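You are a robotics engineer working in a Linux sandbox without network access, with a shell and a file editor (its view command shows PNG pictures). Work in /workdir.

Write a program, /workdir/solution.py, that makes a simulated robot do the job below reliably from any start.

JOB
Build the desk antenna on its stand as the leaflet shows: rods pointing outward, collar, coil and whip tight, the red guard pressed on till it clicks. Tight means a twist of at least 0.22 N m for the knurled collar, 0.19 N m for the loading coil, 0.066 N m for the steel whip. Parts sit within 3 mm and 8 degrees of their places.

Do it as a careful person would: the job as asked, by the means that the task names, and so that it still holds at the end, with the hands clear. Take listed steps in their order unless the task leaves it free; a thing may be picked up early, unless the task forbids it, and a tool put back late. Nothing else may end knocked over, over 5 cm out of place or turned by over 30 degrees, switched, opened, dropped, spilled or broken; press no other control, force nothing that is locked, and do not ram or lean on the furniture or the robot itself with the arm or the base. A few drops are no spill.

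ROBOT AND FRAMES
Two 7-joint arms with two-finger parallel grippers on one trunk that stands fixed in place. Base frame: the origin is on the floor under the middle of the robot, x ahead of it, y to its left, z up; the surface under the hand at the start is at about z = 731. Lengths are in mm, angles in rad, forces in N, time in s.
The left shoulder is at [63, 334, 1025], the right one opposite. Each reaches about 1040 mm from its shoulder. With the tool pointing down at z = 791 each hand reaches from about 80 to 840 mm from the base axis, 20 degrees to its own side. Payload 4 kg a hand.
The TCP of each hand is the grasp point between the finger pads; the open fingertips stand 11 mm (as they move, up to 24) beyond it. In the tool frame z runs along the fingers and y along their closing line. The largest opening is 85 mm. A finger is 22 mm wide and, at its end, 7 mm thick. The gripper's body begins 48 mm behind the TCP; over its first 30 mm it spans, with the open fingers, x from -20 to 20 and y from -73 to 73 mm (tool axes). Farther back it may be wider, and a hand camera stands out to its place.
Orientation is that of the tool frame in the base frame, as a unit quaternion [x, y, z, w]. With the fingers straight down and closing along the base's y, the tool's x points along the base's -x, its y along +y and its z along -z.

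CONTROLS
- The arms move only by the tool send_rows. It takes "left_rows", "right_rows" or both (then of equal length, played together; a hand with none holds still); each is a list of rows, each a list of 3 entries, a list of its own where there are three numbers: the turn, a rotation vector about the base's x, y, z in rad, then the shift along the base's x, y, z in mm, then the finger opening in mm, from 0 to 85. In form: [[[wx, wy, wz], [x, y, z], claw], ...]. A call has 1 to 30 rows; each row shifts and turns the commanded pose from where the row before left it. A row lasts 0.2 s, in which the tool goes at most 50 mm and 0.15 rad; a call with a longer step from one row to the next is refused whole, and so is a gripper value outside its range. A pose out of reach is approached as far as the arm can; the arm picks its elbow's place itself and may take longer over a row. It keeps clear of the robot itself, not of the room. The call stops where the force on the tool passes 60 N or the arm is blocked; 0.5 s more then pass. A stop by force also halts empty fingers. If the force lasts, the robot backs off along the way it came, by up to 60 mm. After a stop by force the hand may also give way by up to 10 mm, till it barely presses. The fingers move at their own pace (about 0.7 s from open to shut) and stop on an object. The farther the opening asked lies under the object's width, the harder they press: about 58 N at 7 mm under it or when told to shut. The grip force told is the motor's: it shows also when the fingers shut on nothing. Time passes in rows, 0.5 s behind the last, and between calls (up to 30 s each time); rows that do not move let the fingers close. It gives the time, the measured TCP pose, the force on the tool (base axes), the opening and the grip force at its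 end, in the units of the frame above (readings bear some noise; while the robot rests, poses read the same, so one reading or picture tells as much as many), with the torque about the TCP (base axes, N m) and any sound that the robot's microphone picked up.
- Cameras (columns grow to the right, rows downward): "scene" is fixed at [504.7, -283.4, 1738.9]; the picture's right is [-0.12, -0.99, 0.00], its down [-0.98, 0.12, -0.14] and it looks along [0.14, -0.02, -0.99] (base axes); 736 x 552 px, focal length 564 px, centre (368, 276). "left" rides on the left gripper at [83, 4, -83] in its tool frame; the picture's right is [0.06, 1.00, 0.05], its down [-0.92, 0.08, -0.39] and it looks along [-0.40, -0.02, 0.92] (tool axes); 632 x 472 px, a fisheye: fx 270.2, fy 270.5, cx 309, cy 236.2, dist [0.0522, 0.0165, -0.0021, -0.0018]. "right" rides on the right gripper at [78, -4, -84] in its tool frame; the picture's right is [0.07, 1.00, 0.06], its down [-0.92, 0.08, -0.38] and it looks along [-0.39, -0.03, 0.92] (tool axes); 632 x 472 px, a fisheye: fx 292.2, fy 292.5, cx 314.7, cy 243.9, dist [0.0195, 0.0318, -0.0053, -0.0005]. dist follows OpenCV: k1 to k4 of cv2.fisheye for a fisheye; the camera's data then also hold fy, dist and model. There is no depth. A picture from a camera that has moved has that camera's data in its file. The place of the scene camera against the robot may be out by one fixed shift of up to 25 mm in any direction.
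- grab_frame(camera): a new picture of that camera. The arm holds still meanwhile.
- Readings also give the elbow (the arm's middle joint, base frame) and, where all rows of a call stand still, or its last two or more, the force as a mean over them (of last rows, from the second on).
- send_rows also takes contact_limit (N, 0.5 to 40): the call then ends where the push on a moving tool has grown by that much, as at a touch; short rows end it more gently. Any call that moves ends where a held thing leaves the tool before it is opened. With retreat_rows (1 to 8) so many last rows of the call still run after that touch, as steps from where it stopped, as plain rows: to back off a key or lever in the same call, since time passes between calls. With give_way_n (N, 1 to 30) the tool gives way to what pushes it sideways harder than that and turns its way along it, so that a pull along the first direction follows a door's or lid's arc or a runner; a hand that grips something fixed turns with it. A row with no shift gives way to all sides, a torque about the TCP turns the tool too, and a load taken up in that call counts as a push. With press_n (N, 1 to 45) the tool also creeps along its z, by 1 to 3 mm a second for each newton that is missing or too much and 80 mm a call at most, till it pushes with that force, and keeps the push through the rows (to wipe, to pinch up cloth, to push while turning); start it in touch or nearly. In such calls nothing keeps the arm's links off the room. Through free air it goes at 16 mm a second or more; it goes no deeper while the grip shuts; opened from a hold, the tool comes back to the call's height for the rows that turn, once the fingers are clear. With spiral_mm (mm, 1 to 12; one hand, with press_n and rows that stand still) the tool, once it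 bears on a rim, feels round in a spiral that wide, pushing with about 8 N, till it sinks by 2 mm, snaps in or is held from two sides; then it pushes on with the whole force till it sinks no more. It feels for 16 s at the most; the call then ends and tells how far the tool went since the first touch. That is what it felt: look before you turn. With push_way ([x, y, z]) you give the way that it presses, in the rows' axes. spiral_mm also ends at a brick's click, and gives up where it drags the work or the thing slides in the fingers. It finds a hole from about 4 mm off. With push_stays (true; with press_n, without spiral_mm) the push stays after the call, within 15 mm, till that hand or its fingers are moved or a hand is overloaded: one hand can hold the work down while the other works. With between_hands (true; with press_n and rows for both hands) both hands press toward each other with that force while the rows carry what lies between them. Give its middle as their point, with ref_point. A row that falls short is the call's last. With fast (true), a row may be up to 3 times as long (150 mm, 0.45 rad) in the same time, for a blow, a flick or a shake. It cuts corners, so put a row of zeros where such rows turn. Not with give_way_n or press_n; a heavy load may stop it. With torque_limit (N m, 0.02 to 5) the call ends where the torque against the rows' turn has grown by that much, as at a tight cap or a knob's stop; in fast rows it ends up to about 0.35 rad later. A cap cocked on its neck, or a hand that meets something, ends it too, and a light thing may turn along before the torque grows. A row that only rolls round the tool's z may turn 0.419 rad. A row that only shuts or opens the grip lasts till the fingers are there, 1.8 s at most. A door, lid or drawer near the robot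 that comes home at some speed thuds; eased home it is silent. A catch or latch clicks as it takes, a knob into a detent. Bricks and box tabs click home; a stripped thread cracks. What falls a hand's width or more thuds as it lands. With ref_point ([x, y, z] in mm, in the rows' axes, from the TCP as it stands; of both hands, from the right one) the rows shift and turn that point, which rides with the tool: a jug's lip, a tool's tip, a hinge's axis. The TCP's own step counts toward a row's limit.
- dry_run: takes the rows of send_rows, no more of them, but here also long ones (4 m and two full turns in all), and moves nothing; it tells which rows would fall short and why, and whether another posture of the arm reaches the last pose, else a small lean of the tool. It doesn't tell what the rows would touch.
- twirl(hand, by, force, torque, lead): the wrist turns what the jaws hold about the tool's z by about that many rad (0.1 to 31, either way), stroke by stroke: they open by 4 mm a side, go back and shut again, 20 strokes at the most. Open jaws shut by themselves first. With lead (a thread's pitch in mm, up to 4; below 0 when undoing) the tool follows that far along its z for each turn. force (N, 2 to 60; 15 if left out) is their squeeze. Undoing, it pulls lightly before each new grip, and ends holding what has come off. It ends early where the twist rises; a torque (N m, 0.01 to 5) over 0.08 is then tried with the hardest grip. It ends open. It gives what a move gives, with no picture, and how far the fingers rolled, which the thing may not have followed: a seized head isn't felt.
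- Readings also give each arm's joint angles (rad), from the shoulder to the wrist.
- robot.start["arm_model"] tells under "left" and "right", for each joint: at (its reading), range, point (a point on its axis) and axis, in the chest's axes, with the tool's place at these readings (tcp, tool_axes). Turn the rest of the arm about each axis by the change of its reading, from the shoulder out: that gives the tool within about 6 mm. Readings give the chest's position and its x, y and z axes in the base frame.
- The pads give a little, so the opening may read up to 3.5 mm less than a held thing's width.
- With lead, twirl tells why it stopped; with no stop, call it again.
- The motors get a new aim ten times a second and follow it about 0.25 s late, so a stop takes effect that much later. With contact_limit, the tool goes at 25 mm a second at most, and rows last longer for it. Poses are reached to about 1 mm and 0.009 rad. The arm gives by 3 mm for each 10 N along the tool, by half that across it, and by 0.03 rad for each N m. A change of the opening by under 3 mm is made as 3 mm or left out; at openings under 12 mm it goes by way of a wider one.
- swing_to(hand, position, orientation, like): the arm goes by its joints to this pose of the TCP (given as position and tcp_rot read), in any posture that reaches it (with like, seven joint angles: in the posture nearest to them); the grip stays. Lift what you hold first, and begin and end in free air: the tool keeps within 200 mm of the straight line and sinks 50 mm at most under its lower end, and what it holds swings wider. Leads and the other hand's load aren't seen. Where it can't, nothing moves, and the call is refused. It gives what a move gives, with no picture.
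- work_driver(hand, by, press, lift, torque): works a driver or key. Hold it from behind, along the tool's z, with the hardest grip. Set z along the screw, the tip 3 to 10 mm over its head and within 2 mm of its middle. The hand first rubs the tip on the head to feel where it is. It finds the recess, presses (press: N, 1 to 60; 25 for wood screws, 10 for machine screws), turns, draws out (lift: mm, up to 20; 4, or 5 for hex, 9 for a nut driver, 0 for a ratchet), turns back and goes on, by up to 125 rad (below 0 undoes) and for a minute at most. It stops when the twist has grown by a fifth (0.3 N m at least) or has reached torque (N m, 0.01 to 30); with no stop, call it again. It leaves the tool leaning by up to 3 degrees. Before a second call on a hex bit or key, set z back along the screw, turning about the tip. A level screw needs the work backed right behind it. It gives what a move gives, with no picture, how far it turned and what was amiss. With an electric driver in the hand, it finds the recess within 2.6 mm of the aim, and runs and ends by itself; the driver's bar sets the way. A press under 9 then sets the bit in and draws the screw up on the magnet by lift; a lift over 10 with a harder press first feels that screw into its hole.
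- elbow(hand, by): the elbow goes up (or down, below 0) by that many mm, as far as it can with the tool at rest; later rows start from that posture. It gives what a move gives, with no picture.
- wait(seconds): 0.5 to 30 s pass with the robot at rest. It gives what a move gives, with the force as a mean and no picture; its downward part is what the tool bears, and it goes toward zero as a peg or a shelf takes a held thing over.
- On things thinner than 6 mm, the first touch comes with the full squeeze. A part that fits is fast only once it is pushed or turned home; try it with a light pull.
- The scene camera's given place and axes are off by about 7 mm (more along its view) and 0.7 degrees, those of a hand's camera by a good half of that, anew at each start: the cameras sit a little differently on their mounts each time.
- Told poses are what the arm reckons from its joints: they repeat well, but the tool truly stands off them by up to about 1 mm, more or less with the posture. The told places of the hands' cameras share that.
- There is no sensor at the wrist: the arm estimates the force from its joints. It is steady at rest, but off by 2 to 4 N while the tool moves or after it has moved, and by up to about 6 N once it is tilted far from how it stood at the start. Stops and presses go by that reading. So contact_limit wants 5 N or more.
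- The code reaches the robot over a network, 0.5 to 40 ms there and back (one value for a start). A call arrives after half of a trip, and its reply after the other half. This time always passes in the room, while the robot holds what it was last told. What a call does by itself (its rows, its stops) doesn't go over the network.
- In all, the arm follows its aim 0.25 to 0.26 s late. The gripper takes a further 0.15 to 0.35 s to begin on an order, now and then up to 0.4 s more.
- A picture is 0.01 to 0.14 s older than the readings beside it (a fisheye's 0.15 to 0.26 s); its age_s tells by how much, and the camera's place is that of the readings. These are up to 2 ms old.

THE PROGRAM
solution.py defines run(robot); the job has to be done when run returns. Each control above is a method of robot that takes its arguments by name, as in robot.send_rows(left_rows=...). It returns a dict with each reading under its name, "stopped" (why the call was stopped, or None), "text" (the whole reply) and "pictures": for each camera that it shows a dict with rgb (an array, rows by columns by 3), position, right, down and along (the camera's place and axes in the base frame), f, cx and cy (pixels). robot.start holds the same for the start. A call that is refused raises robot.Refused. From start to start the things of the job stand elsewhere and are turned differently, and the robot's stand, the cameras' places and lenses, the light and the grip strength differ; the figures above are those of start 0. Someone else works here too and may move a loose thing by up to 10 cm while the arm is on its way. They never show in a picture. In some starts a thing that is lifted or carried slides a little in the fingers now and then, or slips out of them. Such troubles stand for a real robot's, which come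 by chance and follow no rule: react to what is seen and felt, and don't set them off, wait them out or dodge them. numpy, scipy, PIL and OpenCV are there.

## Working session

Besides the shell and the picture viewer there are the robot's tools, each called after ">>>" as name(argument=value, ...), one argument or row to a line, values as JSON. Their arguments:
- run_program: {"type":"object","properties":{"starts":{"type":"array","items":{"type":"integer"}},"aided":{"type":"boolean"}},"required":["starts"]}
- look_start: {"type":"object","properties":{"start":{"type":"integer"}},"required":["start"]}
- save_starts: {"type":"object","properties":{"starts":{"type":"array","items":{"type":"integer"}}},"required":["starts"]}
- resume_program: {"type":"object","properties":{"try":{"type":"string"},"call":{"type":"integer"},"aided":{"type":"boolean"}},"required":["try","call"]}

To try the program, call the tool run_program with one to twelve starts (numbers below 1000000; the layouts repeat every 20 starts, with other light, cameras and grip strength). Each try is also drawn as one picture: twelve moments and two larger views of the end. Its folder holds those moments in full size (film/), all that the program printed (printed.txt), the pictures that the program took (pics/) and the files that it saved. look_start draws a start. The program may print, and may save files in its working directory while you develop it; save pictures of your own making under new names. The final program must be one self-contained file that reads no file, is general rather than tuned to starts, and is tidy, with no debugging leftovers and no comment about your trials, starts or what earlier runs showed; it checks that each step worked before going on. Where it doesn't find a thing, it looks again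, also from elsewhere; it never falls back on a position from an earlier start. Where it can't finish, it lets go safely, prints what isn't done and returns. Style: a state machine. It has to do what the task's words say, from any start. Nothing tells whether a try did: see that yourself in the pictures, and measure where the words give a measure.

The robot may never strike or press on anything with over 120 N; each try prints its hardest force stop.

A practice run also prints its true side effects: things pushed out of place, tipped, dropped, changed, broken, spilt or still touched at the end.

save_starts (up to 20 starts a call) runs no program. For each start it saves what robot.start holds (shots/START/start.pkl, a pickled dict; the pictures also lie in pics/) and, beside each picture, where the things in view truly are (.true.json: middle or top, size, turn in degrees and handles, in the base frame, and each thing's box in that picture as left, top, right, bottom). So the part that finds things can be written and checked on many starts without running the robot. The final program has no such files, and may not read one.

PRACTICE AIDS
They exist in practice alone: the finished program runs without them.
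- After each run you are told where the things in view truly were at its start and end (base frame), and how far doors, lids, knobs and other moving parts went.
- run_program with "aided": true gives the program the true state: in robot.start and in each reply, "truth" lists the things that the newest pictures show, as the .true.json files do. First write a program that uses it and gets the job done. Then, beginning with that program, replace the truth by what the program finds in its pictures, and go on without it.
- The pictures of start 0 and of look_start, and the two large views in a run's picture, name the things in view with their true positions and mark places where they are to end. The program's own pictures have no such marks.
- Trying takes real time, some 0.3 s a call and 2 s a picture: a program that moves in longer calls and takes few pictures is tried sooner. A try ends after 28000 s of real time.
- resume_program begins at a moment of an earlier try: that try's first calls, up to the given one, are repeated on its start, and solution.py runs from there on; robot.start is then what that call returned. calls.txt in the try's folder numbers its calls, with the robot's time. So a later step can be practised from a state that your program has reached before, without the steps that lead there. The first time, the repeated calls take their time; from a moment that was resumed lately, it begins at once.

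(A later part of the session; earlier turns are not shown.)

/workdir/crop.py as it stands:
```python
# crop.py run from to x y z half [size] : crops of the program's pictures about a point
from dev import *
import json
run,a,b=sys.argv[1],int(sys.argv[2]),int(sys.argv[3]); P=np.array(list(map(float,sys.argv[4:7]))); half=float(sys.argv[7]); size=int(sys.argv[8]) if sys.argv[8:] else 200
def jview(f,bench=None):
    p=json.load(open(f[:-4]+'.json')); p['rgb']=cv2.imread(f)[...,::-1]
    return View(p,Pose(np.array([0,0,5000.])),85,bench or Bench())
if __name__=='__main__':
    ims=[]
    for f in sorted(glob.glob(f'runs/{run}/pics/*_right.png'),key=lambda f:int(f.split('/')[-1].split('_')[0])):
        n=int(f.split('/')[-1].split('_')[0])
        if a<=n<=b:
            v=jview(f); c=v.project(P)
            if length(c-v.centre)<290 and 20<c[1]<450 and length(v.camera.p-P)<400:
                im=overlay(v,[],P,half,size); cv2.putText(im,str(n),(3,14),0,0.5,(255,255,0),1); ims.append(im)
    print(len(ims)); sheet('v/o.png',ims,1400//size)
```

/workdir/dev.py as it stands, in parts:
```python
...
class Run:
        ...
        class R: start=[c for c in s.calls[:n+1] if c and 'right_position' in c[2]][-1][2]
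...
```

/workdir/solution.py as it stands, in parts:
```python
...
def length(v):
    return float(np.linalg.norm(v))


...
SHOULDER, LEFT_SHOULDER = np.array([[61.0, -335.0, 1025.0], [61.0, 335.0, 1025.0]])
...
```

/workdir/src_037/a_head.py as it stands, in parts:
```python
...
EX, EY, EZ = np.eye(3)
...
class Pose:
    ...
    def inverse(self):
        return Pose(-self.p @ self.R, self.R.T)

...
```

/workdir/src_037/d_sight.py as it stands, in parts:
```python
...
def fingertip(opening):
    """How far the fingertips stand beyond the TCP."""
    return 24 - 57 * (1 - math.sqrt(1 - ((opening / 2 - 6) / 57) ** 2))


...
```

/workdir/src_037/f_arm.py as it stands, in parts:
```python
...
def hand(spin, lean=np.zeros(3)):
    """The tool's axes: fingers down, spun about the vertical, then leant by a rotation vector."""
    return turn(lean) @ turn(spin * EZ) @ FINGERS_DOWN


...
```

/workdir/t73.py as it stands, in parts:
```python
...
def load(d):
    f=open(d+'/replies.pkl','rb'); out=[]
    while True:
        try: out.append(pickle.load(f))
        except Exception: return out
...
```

View /workdir/v/o.png

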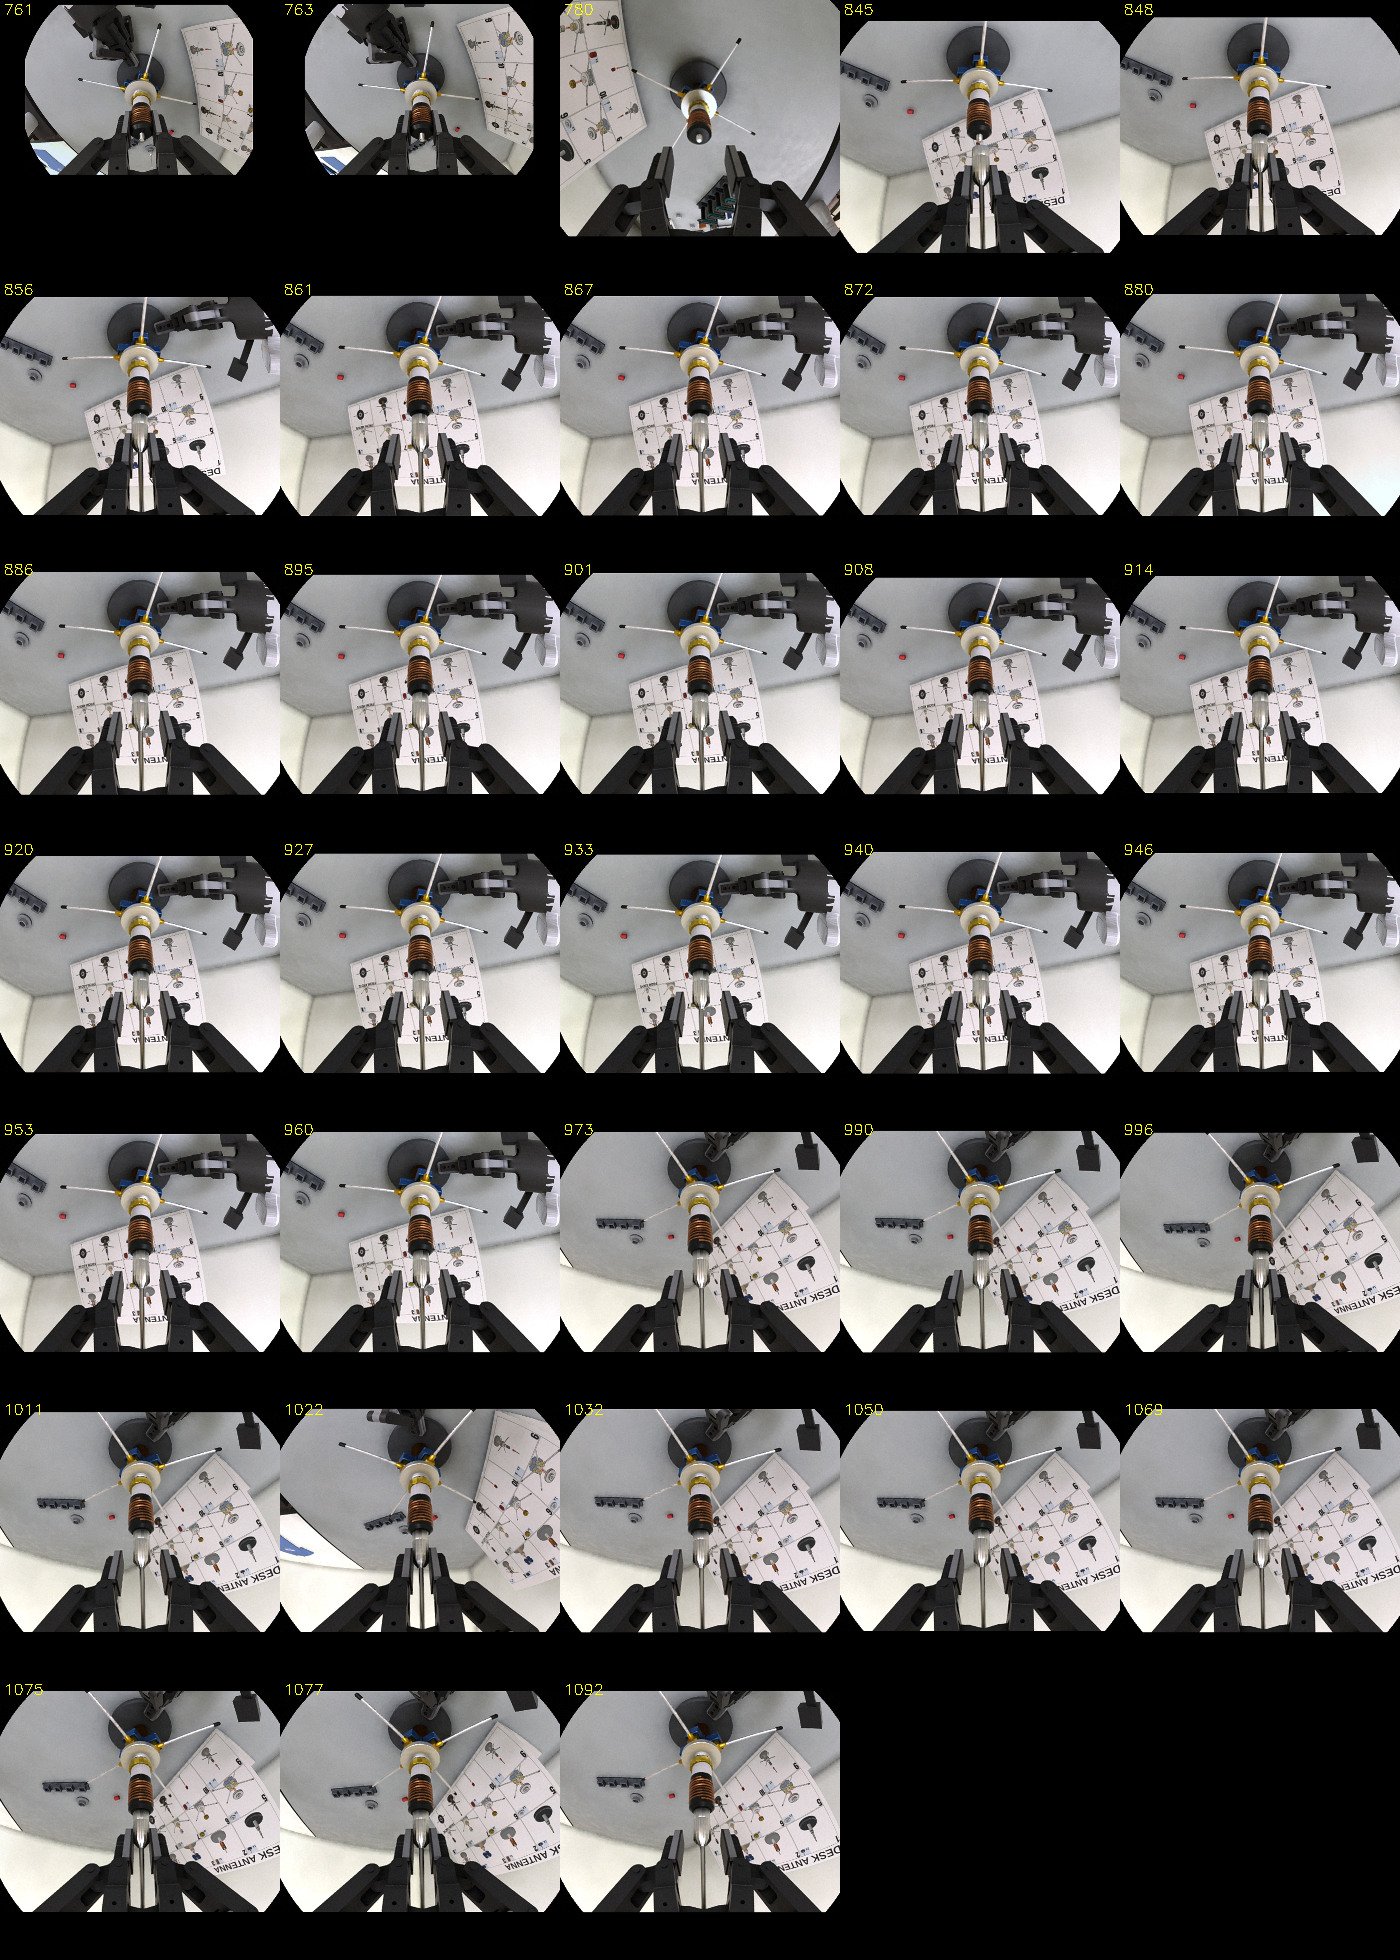

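```bash
cd /workdir && cat t89.py; python3 t89.py 042_start196 | tail -32; python3 t89.py 042_start197 | sed -n '/^7[0-9][0-9]/,$p' | head -50; sed -n 1414,1530p solution.py
```

```text
import glob,json,numpy as np,sys
np.set_printoptions(suppress=True,precision=0)
fs=sorted(glob.glob(f'runs/{sys.argv[1]}/pics/*_right.json'),key=lambda f:int(f.split('/')[-1].split('_')[0]))
print('; '.join(f"{f.split('/')[-1].split('_')[0]} {np.array(json.load(open(f))['position']).astype(int)}" for f in fs))
000 [ 256 -488 1122]; 010 [ 506 -723 1081]; 013 [ 525 -404 1082]; 017 [ 525  -64 1081]; 020 [ 677   -3 1104]; 023 [ 677 -274 1104]; 027 [ 677 -534 1104]; 030 [ 656 -783 1104]; 035 [ 569 -373 1048]; 039 [ 590 -279 1073]; 043 [ 661 -339 1046]; 046 [ 559 -308 1075]; 050 [ 645 -244 1047]; 053 [ 602 -327 1073]; 057 [ 530 -265 1048]; 063 [ 741 -340  890]; 068 [ 404 -326  881]; 073 [ 735 -324  926]; 077 [ 735 -325  881]; 083 [463  10 812]; 094 [ 656 -104  896]; 103 [ 656 -104  851]; 107 [496 108 880]; 119 [ 387 -420  951]; 125 [ 388 -419  907]; 131 [ 624 -289 1089]; 146 [ 626 -289 1088]; 150 [458  36 844]; 154 [458  34 798]; 159 [ 630 -195  979]; 172 [ 629 -196  980]; 176 [ 643 -425  898]; 182 [ 642 -425  853]; 186 [ 733 -319  963]; 196 [ 733 -318  962]; 200 [ 784 -558  925]; 206 [ 786 -559  879]; 211 [ 621 -274  989]; 221 [ 622 -275  967]; 224 [ 621 -274  993]; 230 [ 601 -804  905]; 241 [ 602 -802  859]; 247 [ 629 -193  968]; 252 [ 628 -192  971]; 256 [ 488 -460  905]; 260 [ 488 -461  861]; 264 [ 671 -312  970]; 275 [ 670 -312  970]; 280 [ 552 -206 1036]; 285 [ 673 -144  886]; 289 [ 672 -144  841]; 295 [ 681 -253 1023]; 300 [ 681 -252 1022]; 304 [ 444 -105  896]; 311 [ 445 -105  851]; 315 [ 606 -228 1032]; 324 [ 606 -229  989]; 331 [ 606 -229  989]; 337 [ 605 -229  989]; 345 [ 605 -227  988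]; 354 [ 605 -229  987]; 360 [ 604 -229  986]; 370 [ 605 -230  986]; 380 [ 605 -229  985]; 387 [ 603 -227  983]; 396 [ 603 -230  983]; 420 [ 604 -227  981]; 461 [ 619 -380  980]; 467 [ 612 -378  981]; 469 [ 605 -378  980]; 489 [ 624 -378 1036]; 495 [497 100 904]; 504 [497  99 858]; 508 [ 680 -314 1041]; 517 [ 681 -314 1040]; 521 [ 581 -147  908]; 526 [ 582 -147  864]; 531 [ 588 -234 1046]; 540 [ 588 -236 1039]; 548 [ 588 -238 1040]; 555 [ 588 -238 1040]; 561 [ 587 -237 1040]; 569 [ 587 -236 1039]; 577 [ 587 -237 1038]; 584 [ 589 -237 1037]; 597 [ 588 -238 1036]; 626 [ 680 -274 1036]; 630 [ 681 -280 1036]; 632 [ 683 -287 1036]; 634 [ 685 -293 1036]; 650 [ 639 -369 1095]; 654 [ 491 -709  870]; 659 [ 492 -708  825]; 661 [ 492 -707  871]; 665 [ 509 -258 1044]; 668 [ 513 -258 1030]; 676 [ 513 -258 1030]; 681 [ 505 -276 1031]; 687 [ 505 -276 1031]; 693 [ 504 -277 1030]; 700 [ 506 -275 1029]; 709 [ 504 -277 1030]; 714 [ 504 -276 1030]; 721 [ 503 -274 1029]; 727 [ 503 -275 1028]; 735 [ 503 -276 1029]; 741 [ 499 -277 1029]; 748 [ 505 -274 1028]; 753 [ 500 -276 1029]; 759 [ 504 -275 1028]; 772 [ 580 -195 1028]; 775 [ 591 -192 1028]; 777 [ 601 -191 1029]; 794 [ 601 -190 1128]; 798 [ 410 -354  918]; 805 [ 409 -356  873]; 810 [ 599 -423 1116]; 815 [ 594 -422 1130]; 832 [ 689 -299 1197]

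@dataclass(frozen=True, eq=False)
class Plan:
    cost: float
    hold: Pose              # the tool in the part's frame
    width: float
    opening: float
    targets: list           # poses of the part that will do
    tipped: Pose            # where the closing pads bring the part, in its own frame
    away: np.ndarray        # the way by which the hand comes and goes


def hold_axes(thing, grip):
    """The tool's axes, in a thing's frame, with which it can come at a grip from above."""
    up = thing.pose.R[2]
    if grip.axes:
        lines = [side * axis for axis in grip.axes for side in (-1, 1)]
    elif abs(up[2]) > 0.97:
        lines = [level(angle * DEG) for angle in range(0, 360, 15)]
    else:
        lines = [level(bearing(up) + (side + off) * DEG) for side in (-90, 90) for off in (0, -15, 15)]
    for closing in lines:
        first = -EZ if abs(closing[2]) < 0.9 else -EX
        for pitch in np.arange(0, 360, 5) * DEG:
            fingers = first * math.cos(pitch) + np.cross(closing, first) * math.sin(pitch)
            if -fingers @ up > math.cos(STEEPEST):
                yield np.column_stack([np.cross(closing, fingers), closing, fingers])


def deepest_hold(centre, width, R, floors):
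    """The hold that covers a grip's centre best with the pads above some planes, and by how much it does."""
    aside = np.arange(-7.0, 8.0)
    depth = np.full(len(aside), 11.0)
    for normal, height in floors:
        x, y, z = normal @ R
        room = centre @ normal + aside * x - 11 * abs(x) - (width / 2 + 12) * abs(y) - height
        depth = np.minimum(depth, room / max(-z, 1e-3))
    cover = np.minimum(depth, 11 - abs(aside))
    best = (cover - 0.2 * abs(aside)).argmax()
    return Pose(centre + R @ [aside[best], 0, depth[best] - fingertip(width)], R), cover[best]


def centred(hold, planned):
    """A hold as it is once the closing pads have pushed the part to their middle and squared it."""
    centre = planned(fingertip(20) * EZ)
    hold = hold.turned(turn_onto(hold.R[:, 1], planned.R[:, 1]), centre)
    return hold.shifted(planned.R[:, 1] * ((centre - hold.p) @ planned.R[:, 1]))


def column_costs(tools, rise, openings, obstacles, slanting=False):
    """The cost of coming onto each tool pose from some way off: straight down, or slanting along the fingers."""
    ways = [-tool.R[:, 2] if slanting else EZ for tool in tools]
    costs = np.maximum(strain(tools), strain([tool.shifted(rise * way) for tool, way in zip(tools, ways)]))
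    narrowness = np.zeros(len(tools))
    for far in np.linspace(0, rise, 2 + int(rise / 22)):
        usable = np.flatnonzero(np.isfinite(costs + narrowness))
        if len(usable):
            gaps = obstacles.clearance([tools[i].shifted(far * ways[i]) for i in usable], openings)
            narrowness[usable] = np.maximum(narrowness[usable], excess(gaps, 9, 0.8))
    return costs + narrowness


def placings(hold, targets, rise, opening, obstacles):
    """The targets that can be reached with a hold, with their costs, the best first."""
    tools = [target * hold for target in targets]
    later = np.arange(len(tools)) // 24 * 0.4
    easiest = np.argsort(strain(tools) + later)[:40]
    costs = column_costs([tools[i] for i in easiest], rise, opening, obstacles) + later[easiest]
    return [(costs[i], targets[easiest[i]]) for i in np.argsort(costs) if np.isfinite(costs[i])]


def best_plan(thing, roofed, targets, rise, mounting, obstacles, scale, shunned, tipped=Pose(np.zeros(3))):
    """The cheapest way to hold a thing both where it lies and at one of some targets; None if there is none."""
    thing, hull = Thing(thing.kind, thing.pose * tipped), thing.kind.shape.hull * scale
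    itself = Obstacles(hull, -np.inf)
    up, up_then = thing.pose.R[2], targets[0].R[2]
    foot = (hull @ up).min() + 13.5 * scale * (thing.kind is WHIP and up[2] > 0.9)      # over the rim of its holder
    options = []
    for rank, grip in enumerate(GRIPS[thing.kind]):
        if mounting and not grip.leans:
            continue
        least, most = np.array(grip.leans) * DEG if mounting else (0, STEEPEST)
        floors = [(up, foot + 1.6), (up_then, grip.floor * scale if mounting else (hull @ up_then).min() + 2)]
        width, holds, costs = grip.width * scale, [], []
        for R in hold_axes(thing, grip):
            lean, lean_then = (math.acos(np.clip(-R[:, 2] @ u, -1, 1)) for u in (up, up_then))
            if least - 0.01 < lean_then < most + 0.01:
                hold, cover = deepest_hold(np.array(grip.centre) * scale, width, R, floors)
                tried = sum(length(turn_vector(R @ other.R.T)) < 0.3 for other in shunned)
                if cover > 0.5 and tried < 3 and itself.gaps(hold(HAND_BODY[None, :, :3]), HAND_BODY[:, 3]).min() > 1.5:
                    holds.append(hold)
                    costs.append(3 * lean ** 2 + 3 * lean_then ** 2 + 12 * abs(R[:, 1] @ up)
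                                 + 0.6 * float(excess(cover, 5, 0.5)) + 8 * tried + rank + 12 * (width < 6))
        tools = [thing.pose * hold for hold in holds]
        for spare, slanting in itertools.product((16, 8), (False, True)[:1 + roofed]) if holds else ():
            opening = min(width + spare, OPEN)
            here = column_costs(tools, HOVER, (width, opening), obstacles, slanting) + costs + 3 * (spare < 16) + slanting
            options += [Plan(cost, hold, width, opening, targets, tipped, -tool.R[:, 2] if slanting else EZ)
                        for cost, hold, tool in zip(here, holds, tools) if np.isfinite(cost)]
    best, known = None, {}
    for option in sorted(options, key=lambda plan: plan.cost):
        if best and option.cost >= best.cost:
            break
        hold = option.hold
        alike = thing.kind.folds == 0 and abs(up_then[2]) > 0.9
        key = tuple(np.round([*hold.R[2], hold.p[2]] if alike else [*hold.R.ravel(), *hold.p], 2))
        if key not in known:
            known[key] = min([np.inf, *(cost for cost, _ in placings(hold, targets, rise, option.width + 8, obstacles))])
        if option.cost + known[key] < (best.cost if best else np.inf):
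            best = replace(option, cost=option.cost + known[key])
    return best


# ---------------------------------------------------------------- the job

@dataclass(frozen=True)
class Step:
```

```bash
cd /workdir && cat > t94.py <<'E'
from dev import *
import json
def cams(run):
    out={}
    for f in glob.glob(f'runs/{run}/pics/*_right.json'):
        p=json.load(open(f)); out[int(f.split('/')[-1].split('_')[0])]=Pose(np.array(p['position']),np.column_stack([p['right'],p['down'],p['along']]))
    return dict(sorted(out.items()))
def tools(run):
    c=cams(run); k=list(c)[2]
    mount=c[k].inverse()*Pose(np.array([450,-400,1000.]),hand(0,0*EY))
    return {n:p*mount for n,p in c.items()}
if __name__=='__main__':
    for n,t in tools(sys.argv[1]).items():
        if int(sys.argv[2])<=n<=int(sys.argv[3]): print(n,t(fingertip(16)*EZ).round(1),round(math.degrees(math.acos(min(1,-t.R[2,2])))))
E
python3 t94.py 042_start196 650 780; echo; python3 t94.py 042_start197 780 1092; python3 crop.py 042_start197 781 844 594 -650 790 90 280
```

```text
650 [ 614.  -302.9  985.7] 2
654 [ 579.  -629.6  815.8] 30
659 [ 580.6 -628.8  770.9] 30
661 [ 580.5 -628.2  815.9] 30
665 [ 618.5 -305.2  990. ] 30
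668 [ 622.4 -305.9  976.2] 30
676 [ 622.2 -305.8  976.2] 30
681 [ 620.6 -304.6  976.5] 30
687 [ 620.3 -304.3  976.3] 30
693 [ 620.2 -304.2  975.6] 30
700 [ 621.1 -303.4  973.9] 29
709 [ 619.7 -303.9  975. ] 29
714 [ 619.6 -304.5  975.3] 30
721 [ 618.6 -301.9  974.6] 30
727 [ 618.8 -303.1  973.8] 30
735 [ 618.6 -303.3  973.8] 30
741 [ 615.2 -304.4  974.1] 30
748 [ 620.4 -302.8  974.2] 30
753 [ 616.  -303.9  974.1] 30
759 [ 620.2 -303.4  974.2] 30
772 [ 615.5 -309.3  974.4] 30
775 [ 615.8 -309.2  974. ] 30
777 [ 615.  -308.8  973.8] 30

780 [ 666.6 -344.9  958.3] 1
784 [ 599.4 -644.4  813.1] 30
789 [ 600.1 -644.3  768.3] 30
791 [ 600.3 -644.1  813.2] 30
800 [ 608.7 -528.2  898.6] 12
803 [ 599.5 -574.4  895.1] 12
806 [ 576.7 -518.2  812.4] 12
809 [ 520.3 -470.2  795.2] 25
813 [ 528.6 -510.1  793.4] 12
817 [ 572.6 -478.   794.5] 35
821 [ 574.1 -476.5  749.7] 36
823 [ 573.6 -476.2  772.4] 36
827 [ 454.3 -475.2  789.7] 55
835 [ 457.8 -464.8  806.8] 30
839 [ 458.1 -465.5  762.6] 30
841 [ 458.  -465.8  807.6] 30
845 [ 671.8 -348.4  970.3] 31
848 [ 673.2 -349.8  957.3] 30
856 [ 673.1 -349.7  957.3] 31
861 [ 672.4 -348.8  957.6] 30
867 [ 673.4 -347.5  957.3] 30
872 [ 674.2 -347.7  957.2] 30
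880 [ 671.9 -346.6  957.4] 30
886 [ 670.8 -346.5  956.4] 30
895 [ 672.7 -347.5  956.2] 30
901 [ 671.7 -347.2  955.8] 30
908 [ 674.9 -347.1  956.7] 30
914 [ 674.  -347.2  955.4] 30
920 [ 674.3 -346.8  955. ] 30
927 [ 672.7 -345.7  955.6] 31
933 [ 673.8 -345.2  955.4] 30
940 [ 671.3 -346.2  955.6] 30
946 [ 672.6 -346.3  954.8] 30
953 [ 673.2 -346.5  954.8] 30
960 [ 671.5 -346.4  954.7] 31
973 [ 669.1 -349.7  954.4] 31
990 [ 668.6 -348.9  954.7] 30
996 [ 668.2 -350.9  954.6] 30
1011 [ 669.2 -350.   954.7] 30
1022 [ 664.6 -348.8  954.3] 30
1032 [ 667.7 -348.2  954.5] 30
1050 [ 669.1 -349.1  953.7] 30
1069 [ 668.8 -347.5  954.5] 30
1075 [ 667.9 -349.7  954.2] 30
1077 [ 667.3 -350.1  954.2] 30
1092 [ 669.  -348.8  954.7] 31
11
```

View /workdir/v/o.png

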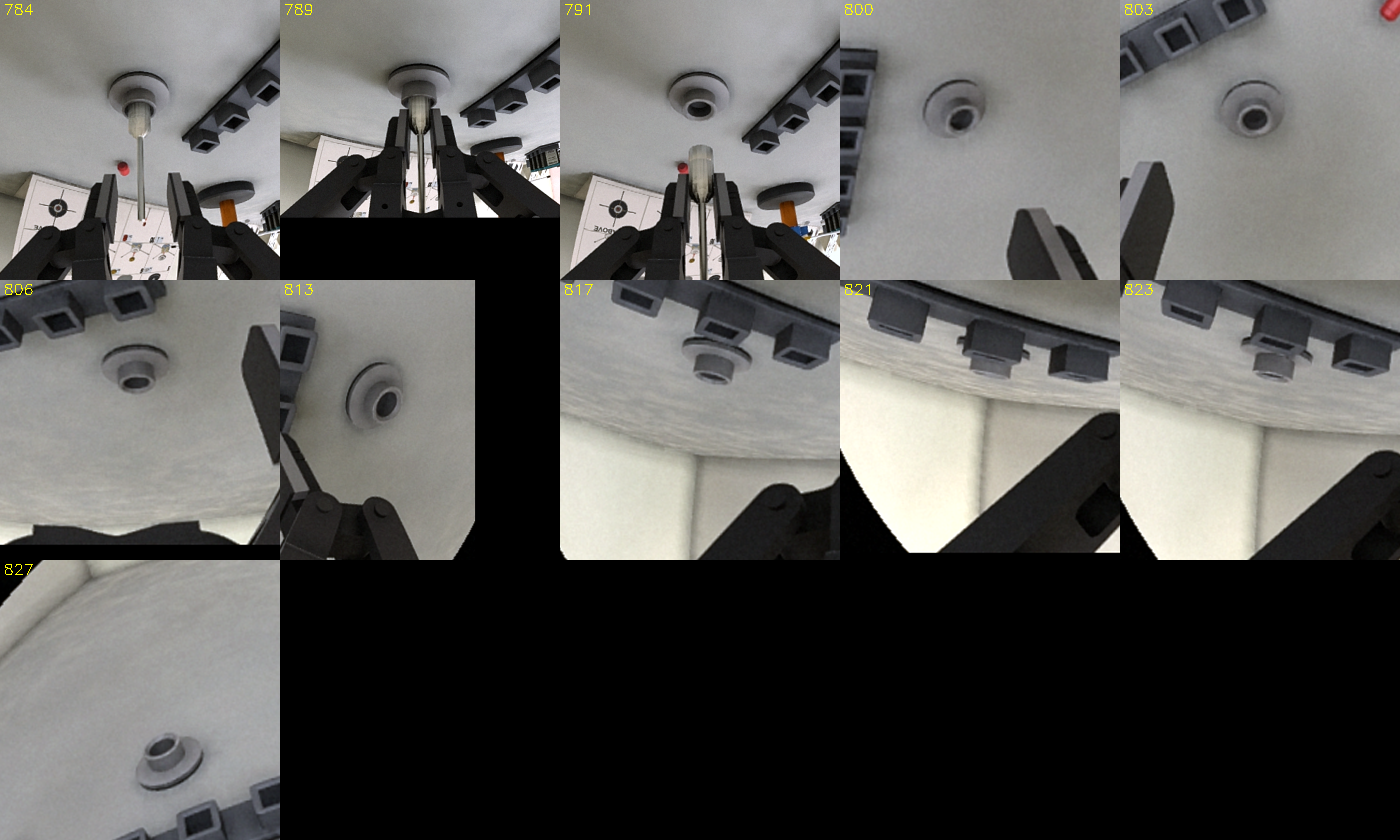

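```bash
cd /workdir && grep -n "^WHIP = " -A5 solution.py; grep -n "def fingertip" -A5 solution.py; grep -n "def moment" -A8 solution.py;  grep -n "def take" -A14 solution.py; cat > t95.py <<'E'
import cv2,numpy as np
ims=[]
for run,ns in (('042_start196',(668,772,775,777)),('042_start197',(848,973,996,1022,1075,1077))):
    for n in ns:
        im=cv2.imread(f'runs/{run}/pics/{n}_right.png')[130:400,230:410]; im=cv2.resize(im,None,fx=1.6,fy=1.6,interpolation=cv2.INTER_CUBIC); cv2.putText(im,run[-3:]+' '+str(n),(3,14),0,0.5,(0,255,255),1); ims.append(im)
cv2.imwrite('v/o.png',np.vstack([np.hstack(ims[:5]),np.hstack(ims[5:])]))
E
python3 t95.py
```

```text
266:WHIP = Kind('whip', 0, 'steel', 17, 11, Shape(
267-    [Cone(0, 30, 8), Cone(30, 36, 8, 2.3, rims=()), Cone(36, 92, 2.3, rims=(1,))]))
268-HOLDER = Kind('whip holder', 0, 'grey', 6, 24, Shape(
269-    [Cone(0, 6, 24, colour='grey'), Cone(6, 19, 11, colour='grey')]))
270-WHIP_IN_HOLDER = Pose(6.0 * EZ)
271-FULL_HOLDER = Kind('whip in its holder', 0, 'grey', 6, 24, Shape(
294:def fingertip(opening):
295-    """How far the fingertips stand beyond the TCP."""
296-    return 24 - 57 * (1 - math.sqrt(1 - ((opening / 2 - 6) / 57) ** 2))
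297-
298-
299-def finger_boxes(opening):
975:    def moment(self, axis):
976-        """The torque on the tool about a vertical axis, in N m."""
977-        return self.reading('wrist_torque')[2] + np.cross(self.tool.p - axis, self.force)[2] / 1000
978-
979-    def look(self):
980-        picture = self.robot.grab_frame(camera=self.side)['pictures'][self.side]
981-        return View(picture, self.tool, self.width, self.bench)
982-
983-    def unflip(self):
1044:    def take(self, width):
1045-        self.grip(SHUT)
1046-        self.strength = max(self.reading('grip_force'), 25)
1047-        if not max(width - 3.5, 2) < self.width < width + 2:
1048-            raise Trouble(f'the fingers shut to {self.width:.0f} mm instead of {width:.0f}')
1049-
1050-    def settle(self, goal, within=0.3):
1051-        """Corrects the small errors that the sticking joints leave after a move, unless the tool touches something."""
1052-        force = self.force
1053-        for _ in range(7):
1054-            tool = self.tool
1055-            off, swing = goal.p - tool.p, turn_vector(goal.R @ tool.R.T)
1056-            if length(off * [1, 1, 0.4]) < within and length(swing) < within / 35 or length(self.force - force) > 10:
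1057-                break
1058-            gain = 1.0 if length(off) > 2.5 or length(swing) > 0.03 else 0.65
```

View /workdir/v/o.png

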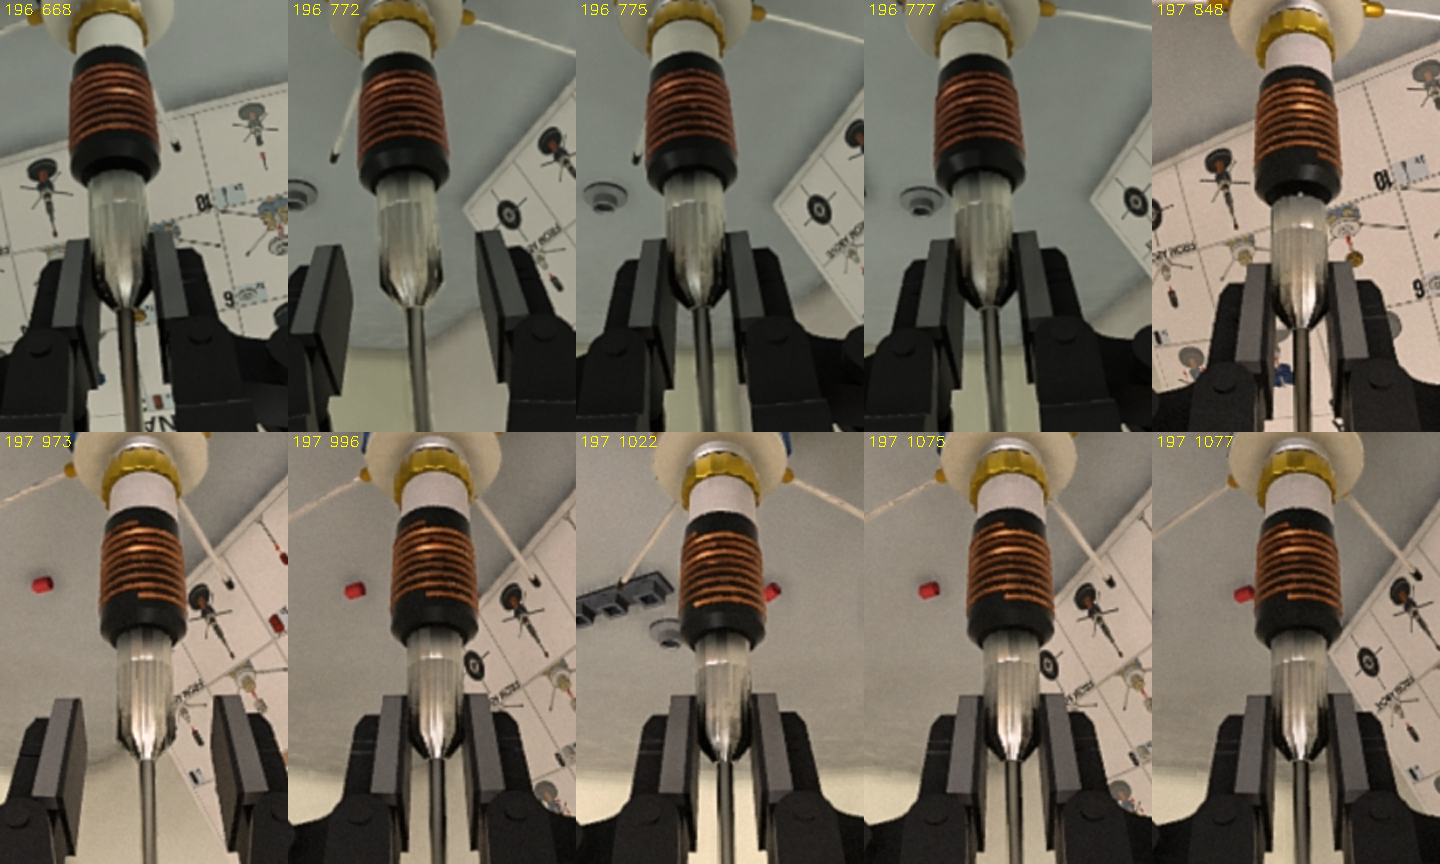

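```bash
cd /workdir && for d in runs/0{2[5-9],3,4}*; do [ -f $d/printed.txt ] || continue; s=${d##*start}; t=$(cat $d/printed.txt $d/log.txt 2>/dev/null| grep -o "\(collar\|coil\|whip\): twisted with [0-9.]* +- [0-9.]*" | awk '!s[$0]++{printf "%s%s/%s ",substr($1,1,3),$4,$6}'); [ -n "$t" ] && echo "$((10#$s%20)) ${d#runs/} $t"; done 2>/dev/null | sort -n | awk '{print}' | grep -E "/0\.0[1-5]"; echo; ls runs | grep -E "start(17|117|137|157|177|197)$"
```

```text
0 032_start140 col0.61/0.07 coi0.86/0.11 whi0.23/0.04 
0 035_start140 col0.60/0.07 coi0.53/0.08 whi0.22/0.04 
0 036_start160 col0.29/0.03 coi0.57/0.11 whi0.20/0.04 
1 035_start101 col0.59/0.07 coi0.48/0.08 whi0.16/0.03 
3 036_start163 col0.36/0.06 coi0.36/0.05 whi0.11/0.02 
4 032_start144 col0.57/0.07 coi0.45/0.08 whi0.14/0.02 
9 036_start169 col0.32/0.03 coi0.49/0.08 whi0.33/0.08 
11 032_start151 col0.34/0.03 coi0.45/0.07 whi0.20/0.04 
13 036_start173 col0.62/0.08 coi0.60/0.11 whi0.24/0.05 
17 032_start157 col0.36/0.03 coi0.41/0.06 whi0.31/0.07 
17 036_start177 col0.38/0.03 coi0.42/0.07 whi0.13/0.02 
17 042_start197 col0.27/0.03 coi0.46/0.08 whi0.06/0.02 
18 032_start158 col0.28/0.03 coi0.46/0.08 whi0.46/0.11 
18 035_start158 col0.34/0.04 coi0.62/0.08 whi0.34/0.08 
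19 032_start159 col0.95/0.11 coi0.61/0.11 whi0.28/0.05 

027_start17
029_start117
032_start157
035_start157
036_start177
042_start197
```

```bash
cd /workdir && cat > t96.py <<'E'
from dev import *
import json
seen={}
for f in sorted(glob.glob('shots/*/pics/*.true.json')+glob.glob('shots/*/*.true.json')):
    s=int(f.split('/')[1]); T=json.load(open(f)); T=T if isinstance(T,list) else T.get('things',T)
    for t in T:
        if t['name']=='antenna stand': seen[s%20]=np.array(t['centre'])
for s,c in sorted(seen.items()): print(s,c,round(length((c-LEFT_SHOULDER)[:2])),round(length((c-SHOULDER)[:2])))
E
python3 t96.py; grep -l shift_stand runs/*/log.txt | tr '\n' ' '; cat devtail.py; sed -n 1140,1213p solution.py
```

```text
0 [607. -20. 817.] 651 630
1 [ 686. -423.  828.] 982 631
2 [ 497. -319.  806.] 786 436
3 [ 658. -255.  820.] 839 602
4 [ 740. -297.  811.] 928 680
5 [ 674. -459.  816.] 1003 625
6 [ 562. -307.  820.] 814 502
7 [ 734. -236.  820.] 883 680
8 [ 710. -550.  817.] 1097 684
9 [ 463. -427.  814.] 862 412
10 [ 464. -380.  817.] 821 406
11 [ 679. -483.  827.] 1025 635
12 [ 602. -389.  814.] 904 544
13 [ 482. -269.  815.] 736 426
14 [ 656. -274.  804.] 851 598
15 [ 676. -398.  823.] 957 618
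16 [ 616. -304.  831.] 846 556
17 [ 667. -349.  822.] 914 606
18 [ 733. -341.  828.] 953 672
19 [ 701. -430.  819.] 997 647
runs/028_start108/log.txt runs/028_start111/log.txt runs/029_start107/log.txt runs/030_start115/log.txt runs/030_start119/log.txt runs/030_start128/log.txt runs/030_start131/log.txt 

# ======== development only
import sys,time,pickle,traceback,os
np.set_printoptions(suppress=True,precision=1,linewidth=200)
_run=run
TN={'stand':'antenna stand','sleeve':'copper sleeve','hub':'cross hub','rod':'radial rod','disc':'clamp disc','collar':'knurled collar','insulator':'insulator','coil':'loading coil','whip':'steel whip','guard':'tip guard'}
class Spy:
    def __init__(s,r):
        s.r=r; s.start=r.start; s.Refused=r.Refused; s.n=0; s.truth=r.start.get('truth') or []; s.f=open('replies.pkl','wb'); s.keep('start',{},r.start)
        s.dropped=set(); s.rng=np.random.default_rng(int(time.time()*1e6)%2**32); s.state=None
    def keep(s,name,k,a):
        a=dict(a); a['pictures']={c:{x:y for x,y in p.items() if x!='rgb'} for c,p in (a.get('pictures') or {}).items()}; pickle.dump((name,k,a),s.f); s.f.flush()
    B=rel=None
    def watch(s,a):
        B=s.B
        if not(B and B.hold): s.rel=None; return ''
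        T=[x for x in s.truth if x['name']==TN[B.part.kind.name]]
        if not T: return ''
        tool=Pose(np.array(a['right_position']),Rotation.from_quat(a['right_tcp_rot']).as_matrix()); c=(tool*B.hold.inverse())(B.part.kind.shape.middle*B.scale)
        x=min(T,key=lambda x:length(x['centre']-c)); rel=tool.inverse()(x['centre']); out=f"| z{x['foot_top_z'][0]:.0f} y{x['yaw']:.0f} t{x['tilt']}"
        if s.rel is None or B.arm.asked>0: s.rel=rel
        elif length(rel-s.rel)>2: out+=f"\n! SLID {B.part.kind.name} call {s.n} {tool.R@(rel-s.rel)} t{x['tilt']}"; s.rel=rel
        return out
    def __getattr__(s,name):
        def call(**k):
            B=s.B
            if DROPS and name=='send_rows' and B and B.hold and s.state=='carry' and len(k.get('right_rows',()))>=10 and len(B.mounted) not in s.dropped:
                s.dropped.add(len(B.mounted))
                if s.rng.random()<DROPS.get(B.part.kind.name,0):
                    rows=k['right_rows']; i=int(s.rng.integers(0,len(rows)-6))
                    call(right_rows=rows[:i]+[[r[0],r[1],min(85,B.plan.width+10)] for r in rows[i:i+5]]); a=dict(call(right_rows=[[[0,0,0],[0,0,0],0]]))
                    print('! INJECTED DROP',B.part.kind.name,'call',s.n,'height',round(B.held_pose().p[2]-B.bench.table+sum(r[1][2] for r in rows[:i+1]))); a['stopped']='the held thing left the tool'; return a
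            s.n+=1
            try: a=getattr(s.r,name)(**k)
            except s.Refused as e: print('  #',s.n,name,'REFUSED',e); s.keep(name,k,{'refused':str(e)}); raise
            s.keep(name,k,a)
            if name=='grab_frame': s.truth=a.get('truth') or []; print('  #',s.n,'pic')
            elif name=='dry_run':
                if any('would fall short' in x for x in a): print('  #',s.n,'SHORT',a['text'][29:200])
            else:
                s.truth=a.get('truth') or []
                o={x:y for x,y in k.items() if not x.endswith('rows') and x!='push_way'}
                ex={x[:30]:y for x,y in a.items() if not x.startswith(('left_','right_','chest','stopped','stops')) and 'joints allow' not in x and x not in('text','pictures','truth','clock')}
                if 'left_rows' in k: print('  #',s.n,'LEFT',len(k['left_rows']),o,a['left_position'],a['left_ft_force'],a['left_joint angles'],'RF',a['right_ft_force'],a['stopped'],ex); return a
                print('  #',s.n,a['clock'],len(k.get('right_rows',())),*[f'{x[:7]}={y}' for x,y in o.items()],np.array(a['right_position']),'F',np.array(a['right_ft_force']),'T',a['right_wrist_torque'][2],'w',a['right_grip_width'],int(a['right_grip_force']),'q',np.array(a['right_joint angles'])[[2,4,5,6]],(a['stopped'] or '').replace('(right hand)','').split(';')[0][:110],ex or '',s.watch(a))
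            return a
        return call
def verr(B,t):
    c=t.pose(t.kind.shape.middle*B.scale); T=[x for x in B.arm.robot.truth if x['name']==TN.get(t.kind.name)]
    if not T: return ''
    x=min(T,key=lambda x:length(x['centre']-c)); return f"{t.kind.name[:4]}{c-x['centre']} y{x['yaw']:.0f} t{x['tilt']}"
def wrapm(name,after=None):
    f=getattr(Builder,name)
    def g(B,*a,**k):
        B.arm.robot.B=B
        state=name.upper() in State.__members__
        if state:
            B.arm.robot.state=name
            print('>',name,B.step.kind.name,'call',B.arm.robot.n,'cpu',round(time.process_time()),'wall',round(time.time()-T0))
            if B.stand is not None and B.room.things[1:]: snap(B,name)
        r=f(B,*a,**k)
        if after: print('=',name,after(B,r))
        return r
    setattr(Builder,name,g)
class P_(pickle.Pickler):
    def persistent_id(s,o):
        if isinstance(o,Kind): return [k for k,v in globals().items() if v is o][0]
        if isinstance(o,type) and globals().get(o.__name__) is o and o.__module__==__name__: return o.__name__
class U_(pickle.Unpickler):
    def persistent_load(s,i): return globals()[i]
def snap(B,name):
    os.makedirs('snap',exist_ok=True)
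    if getattr(B,'_cl',None)!=id(B.room.clutter): B._cl=id(B.room.clutter); np.savez_compressed('snap/room.npz',c=B.room.clutter,b=B.room.bare)
    d={k:v for k,v in vars(B).items() if k not in('arm','helper','room','views','_cl') and not isinstance(v,View)}
    P_(open(f'snap/{B.arm.robot.n}_{name}.pkl','wb')).dump((d,B.room.things,B.arm.asked))
def unsnap(B,f):
    d,things,asked=U_(open(f,'rb')).load(); vars(B.bench).update(vars(d.pop('bench'))); vars(B).update(d); B.room.things=things; B.arm.asked=asked
    z=np.load(os.path.dirname(f)+'/room.npz'); B.room.clutter,B.room.bare=z['c'],z['b']
def held(B): return verr(B,Thing(B.part.kind,B.held_pose())) if B.hold else ''
AFTER={'survey':lambda B,r:(round(B.bench.table,1),round(B.scale,3),verr(B,B.stand)),
 'calibrate':lambda B,r:(B.bench.mount.p,round(B.bench.table,1),round(B.scale,3),verr(B,B.stand)),
 'find':lambda B,r:f"{B.bench.mount.p} {B.bench.table:.1f} {B.scale:.3f} yaw {bearing(B.stand.pose.R[:,0])/DEG:.1f} "+' '.join(f'{t.kind.name[:4]}{t.pose.p[:2].astype(int)}{match(t,nearest_views(B.views,t.pose.p,4)):.2f}' for t in B.room.things),
 'choose':lambda B,r:B.part and B.plan and f"{B.part.kind.name} {B.part.pose.p} mount={B.mounting} cost {B.plan.cost:.1f} lean {length(lean_of(B.part.pose*B.plan.hold))/DEG:.0f}>{length(lean_of(B.plan.targets[0]*B.plan.hold))/DEG:.0f} open+{B.plan.opening-B.plan.width:.0f}",
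 'update_hold':lambda B,r:f"{B.hold.p-B.plan.hold.p} {held(B)}",
 'steady':lambda B,r:f"{len(B.helper.way_back)} {B.helper.arm.tool.p} z{10*B.helper.arm.tool.R[:,2]} x{10*B.helper.arm.tool.R[:,0]} F{B.helper.arm.force} q{B.helper.arm.reading('joint angles')}",
 'locate_stand':lambda B,r:f"{r} {B.stand.pose.p} {verr(B,B.stand)} "+(f"hub {B.mounted[1].pose.p} {bearing(B.mounted[1].pose.R[:,0])/DEG:.1f} {verr(B,B.mounted[1])}" if B.step.kind is ROD else ''),
 'lower':lambda B,r:f'above {r:.1f} {B.held_pose().p}',
 'screw':lambda B,r:f'{B.gauge.twist(1)[0]:.2f} turns {B.turns:.2f} above {B.above:.1f} {held(B)} {verr(B,B.stand)}',
 'tighten':lambda B,r:B.gauge.loaded and f'{r.name} n {len(B.gauge.loaded)} twist {B.gauge.twist(len(B.gauge.loaded))[0]:.2f} last3 {B.gauge.twist(3)[0]:.2f} sd {np.std(B.gauge.idle):.3f} grip {B.arm.strength:.0f} {held(B)} {verr(B,B.stand)}',
 'stroke':lambda B,r:np.array(r)/DEG,
 'examine':lambda B,r:r,
 'search':lambda B,r:B.part and f'{B.part.pose.p} up {B.part.pose.R[2]*10} {verr(B,B.part)}',
 'release':lambda B,r:' '.join(verr(B,t) for t in [B.stand]+[t for t in B.mounted[:-1] if t.kind in(COLLAR,COIL)]+B.mounted[-1:])}
for _n in {s.name.lower() for s in State}-{'done'}|set(AFTER):
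    if hasattr(Builder,_n): wrapm(_n,AFTER.get(_n))
_match=match
def match(t,views,*a):
    r=_match(t,views,*a); who=sys._getframe(1).f_code.co_name
    if who in('pick','in_place','tell_ends','calibrate','look_alike') or t.kind is HOLDER: print('   match',who,t.kind.name,round(float(r),2))
    return r
_sp=settle_pose
def settle_pose(t,views):
    r=_sp(t,views); print('= settle_pose',t.kind.name,round(float(r),2),t.pose.p,t.pose.R[2]*10); return r
_uf=Arm.unflip
def unflip(a):
    print('! UNFLIP',a.side,a.robot.n,a.reading('joint angles')); _uf(a); print('! ->',a.reading('joint angles'))
Arm.unflip=unflip
RESUME=None
DROPS={}
def run(robot):
    global T0
    T0=time.time(); out=sys.stdout; sys.stdout=open('log.txt','w',buffering=1)
    spy=Spy(robot)
    if RESUME and robot.start['clock']>0:
        n,name=os.path.basename(RESUME)[:-4].split('_',1); spy.n=int(n)
        def survey(B): unsnap(B,RESUME); return State[name.upper()]
        Builder.survey=survey
    try: _run(spy)
    except Exception: traceback.print_exc(file=sys.stdout)
    finally: sys.stdout=out
    print(open('log.txt').read().splitlines()[-1][:150])

    def surface(self, thing):
        return thing.pose(thing.kind.shape.hull * self.bench.scale)

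    def at_height(self, cells, height):
        return np.column_stack([self.grid[cells], np.zeros(cells.sum()) + self.bench.table + height])

    def distance_to(self, points):
        """How far each cell is from the nearest of some points, seen from above."""
        free = np.ones(self.bare.shape, np.uint8)
        cells = np.round((points[:, :2] - self.grid[0, 0]) / self.CELL).astype(int)
        free[tuple(np.clip(cells, 0, np.array(free.shape) - 1).T)] = 0
        return self.CELL * cv2.distanceTransform(free, cv2.DIST_L2, 5)

    def carve(self, views):
        """Maps the unknown things: space is free where some picture shows bare table through it."""
        def hidden(cells, height):
            cells = cells.copy()
            for view in views:
                if cells.any():
                    cells[cells] = sample(view.bare, view.project(self.at_height(cells, height))) == 0
            return cells

        taken = hidden(np.ones_like(self.bare), 2)
        known = np.vstack([self.surface(thing)[thing.kind.shape.hull[:, 0] < thing.kind.size + 6] for thing in self.things])
        taken = ndimage.binary_opening(taken & (self.distance_to(known) > 10), np.ones((3, 3)), border_value=1)
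        self.bare = ~taken
        taken = ndimage.binary_erosion(taken, border_value=1)
        taken &= ~np.logical_and.accumulate(taken, 0)            # the floor before the table's edge
        limit = self.height_limit(taken, views)
        layers = []
        for height in np.arange(4, 330, 6.0):
            above = hidden(taken, height + 14) & (limit > height + 6)
            layers.append(self.at_height(taken & ~(above & ndimage.binary_erosion(taken, border_value=1)), height))
            taken = above
        self.clutter = np.vstack(layers)

    def height_limit(self, taken, views):
        """Things on the table are low, but for the white leaflets that lean back at its far side."""
        back = np.logical_and.accumulate(taken[::-1], 0)[::-1]
        depth = self.CELL * np.cumsum(back, 0)
        points = self.at_height(back, 10)
        light, seen = np.zeros((2, len(points)))
        for view in views:
            pixels = view.project(points)
            weight = sample(view.clear, pixels) * unit(view.camera.p - points)[:, 2] ** 8
            light, seen = light + weight * (sample(view.rgb, pixels).min(1) > 0.6 * TABLE_GREY), seen + weight
        dark = np.zeros(back.shape, np.float32)
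        dark[back] = light < 0.5 * seen
        dark = ndimage.maximum_filter(ndimage.uniform_filter(dark, 7) > 0.6, 9)
        slope = 12 + 1.55 * ndimage.maximum_filter(depth, (1, 11))
        return np.where(back, np.maximum(slope, 105 * dark), 105)

    def obstacles(self, *without, also=()):
        things = [thing for thing in (*self.things, *self.suspected, *also) if thing not in without]
        things += [Thing(ROD, rod.pose * Pose(np.zeros(3), turn(play * 3 * DEG))) for play in (EY, -EY, EZ, -EZ)
                   for rod in things if rod.kind is ROD and rod.pose.p[2] > self.bench.table + 50]
        return Obstacles(np.vstack([self.clutter, np.zeros((1, 3)), *map(self.surface, things)]), self.bench.table)

    def free_spots(self, thing, site, count):
        """Roomy places within easy reach, and off the stand's site, to put a thing down; the handiest first."""
        others = np.vstack([self.surface(other) for other in self.things if other is not thing])
        room = np.minimum(self.distance_to(others), self.distance_to(self.at_height(~self.bare, 0)))
        room -= thing.kind.shape.radius
        reach, to_stand, to_thing = (np.linalg.norm(self.grid - p[:2], axis=2) for p in (SHOULDER, site, thing.pose.p))
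        cost = (excess(room, 70, 10) + excess(reach, 560, 690) + excess(reach, 420, 300) + excess(to_stand, 250, 170)
                + to_thing / 100 + to_stand / 200)
        spots = []
        while len(spots) < count and np.isfinite(cost.min()):
            spot = self.grid[np.unravel_index(cost.argmin(), cost.shape)]
            cost[np.linalg.norm(self.grid - spot, axis=2) < 70] = np.inf
            spots.append(np.array([*spot, 0]))
        return spots
```

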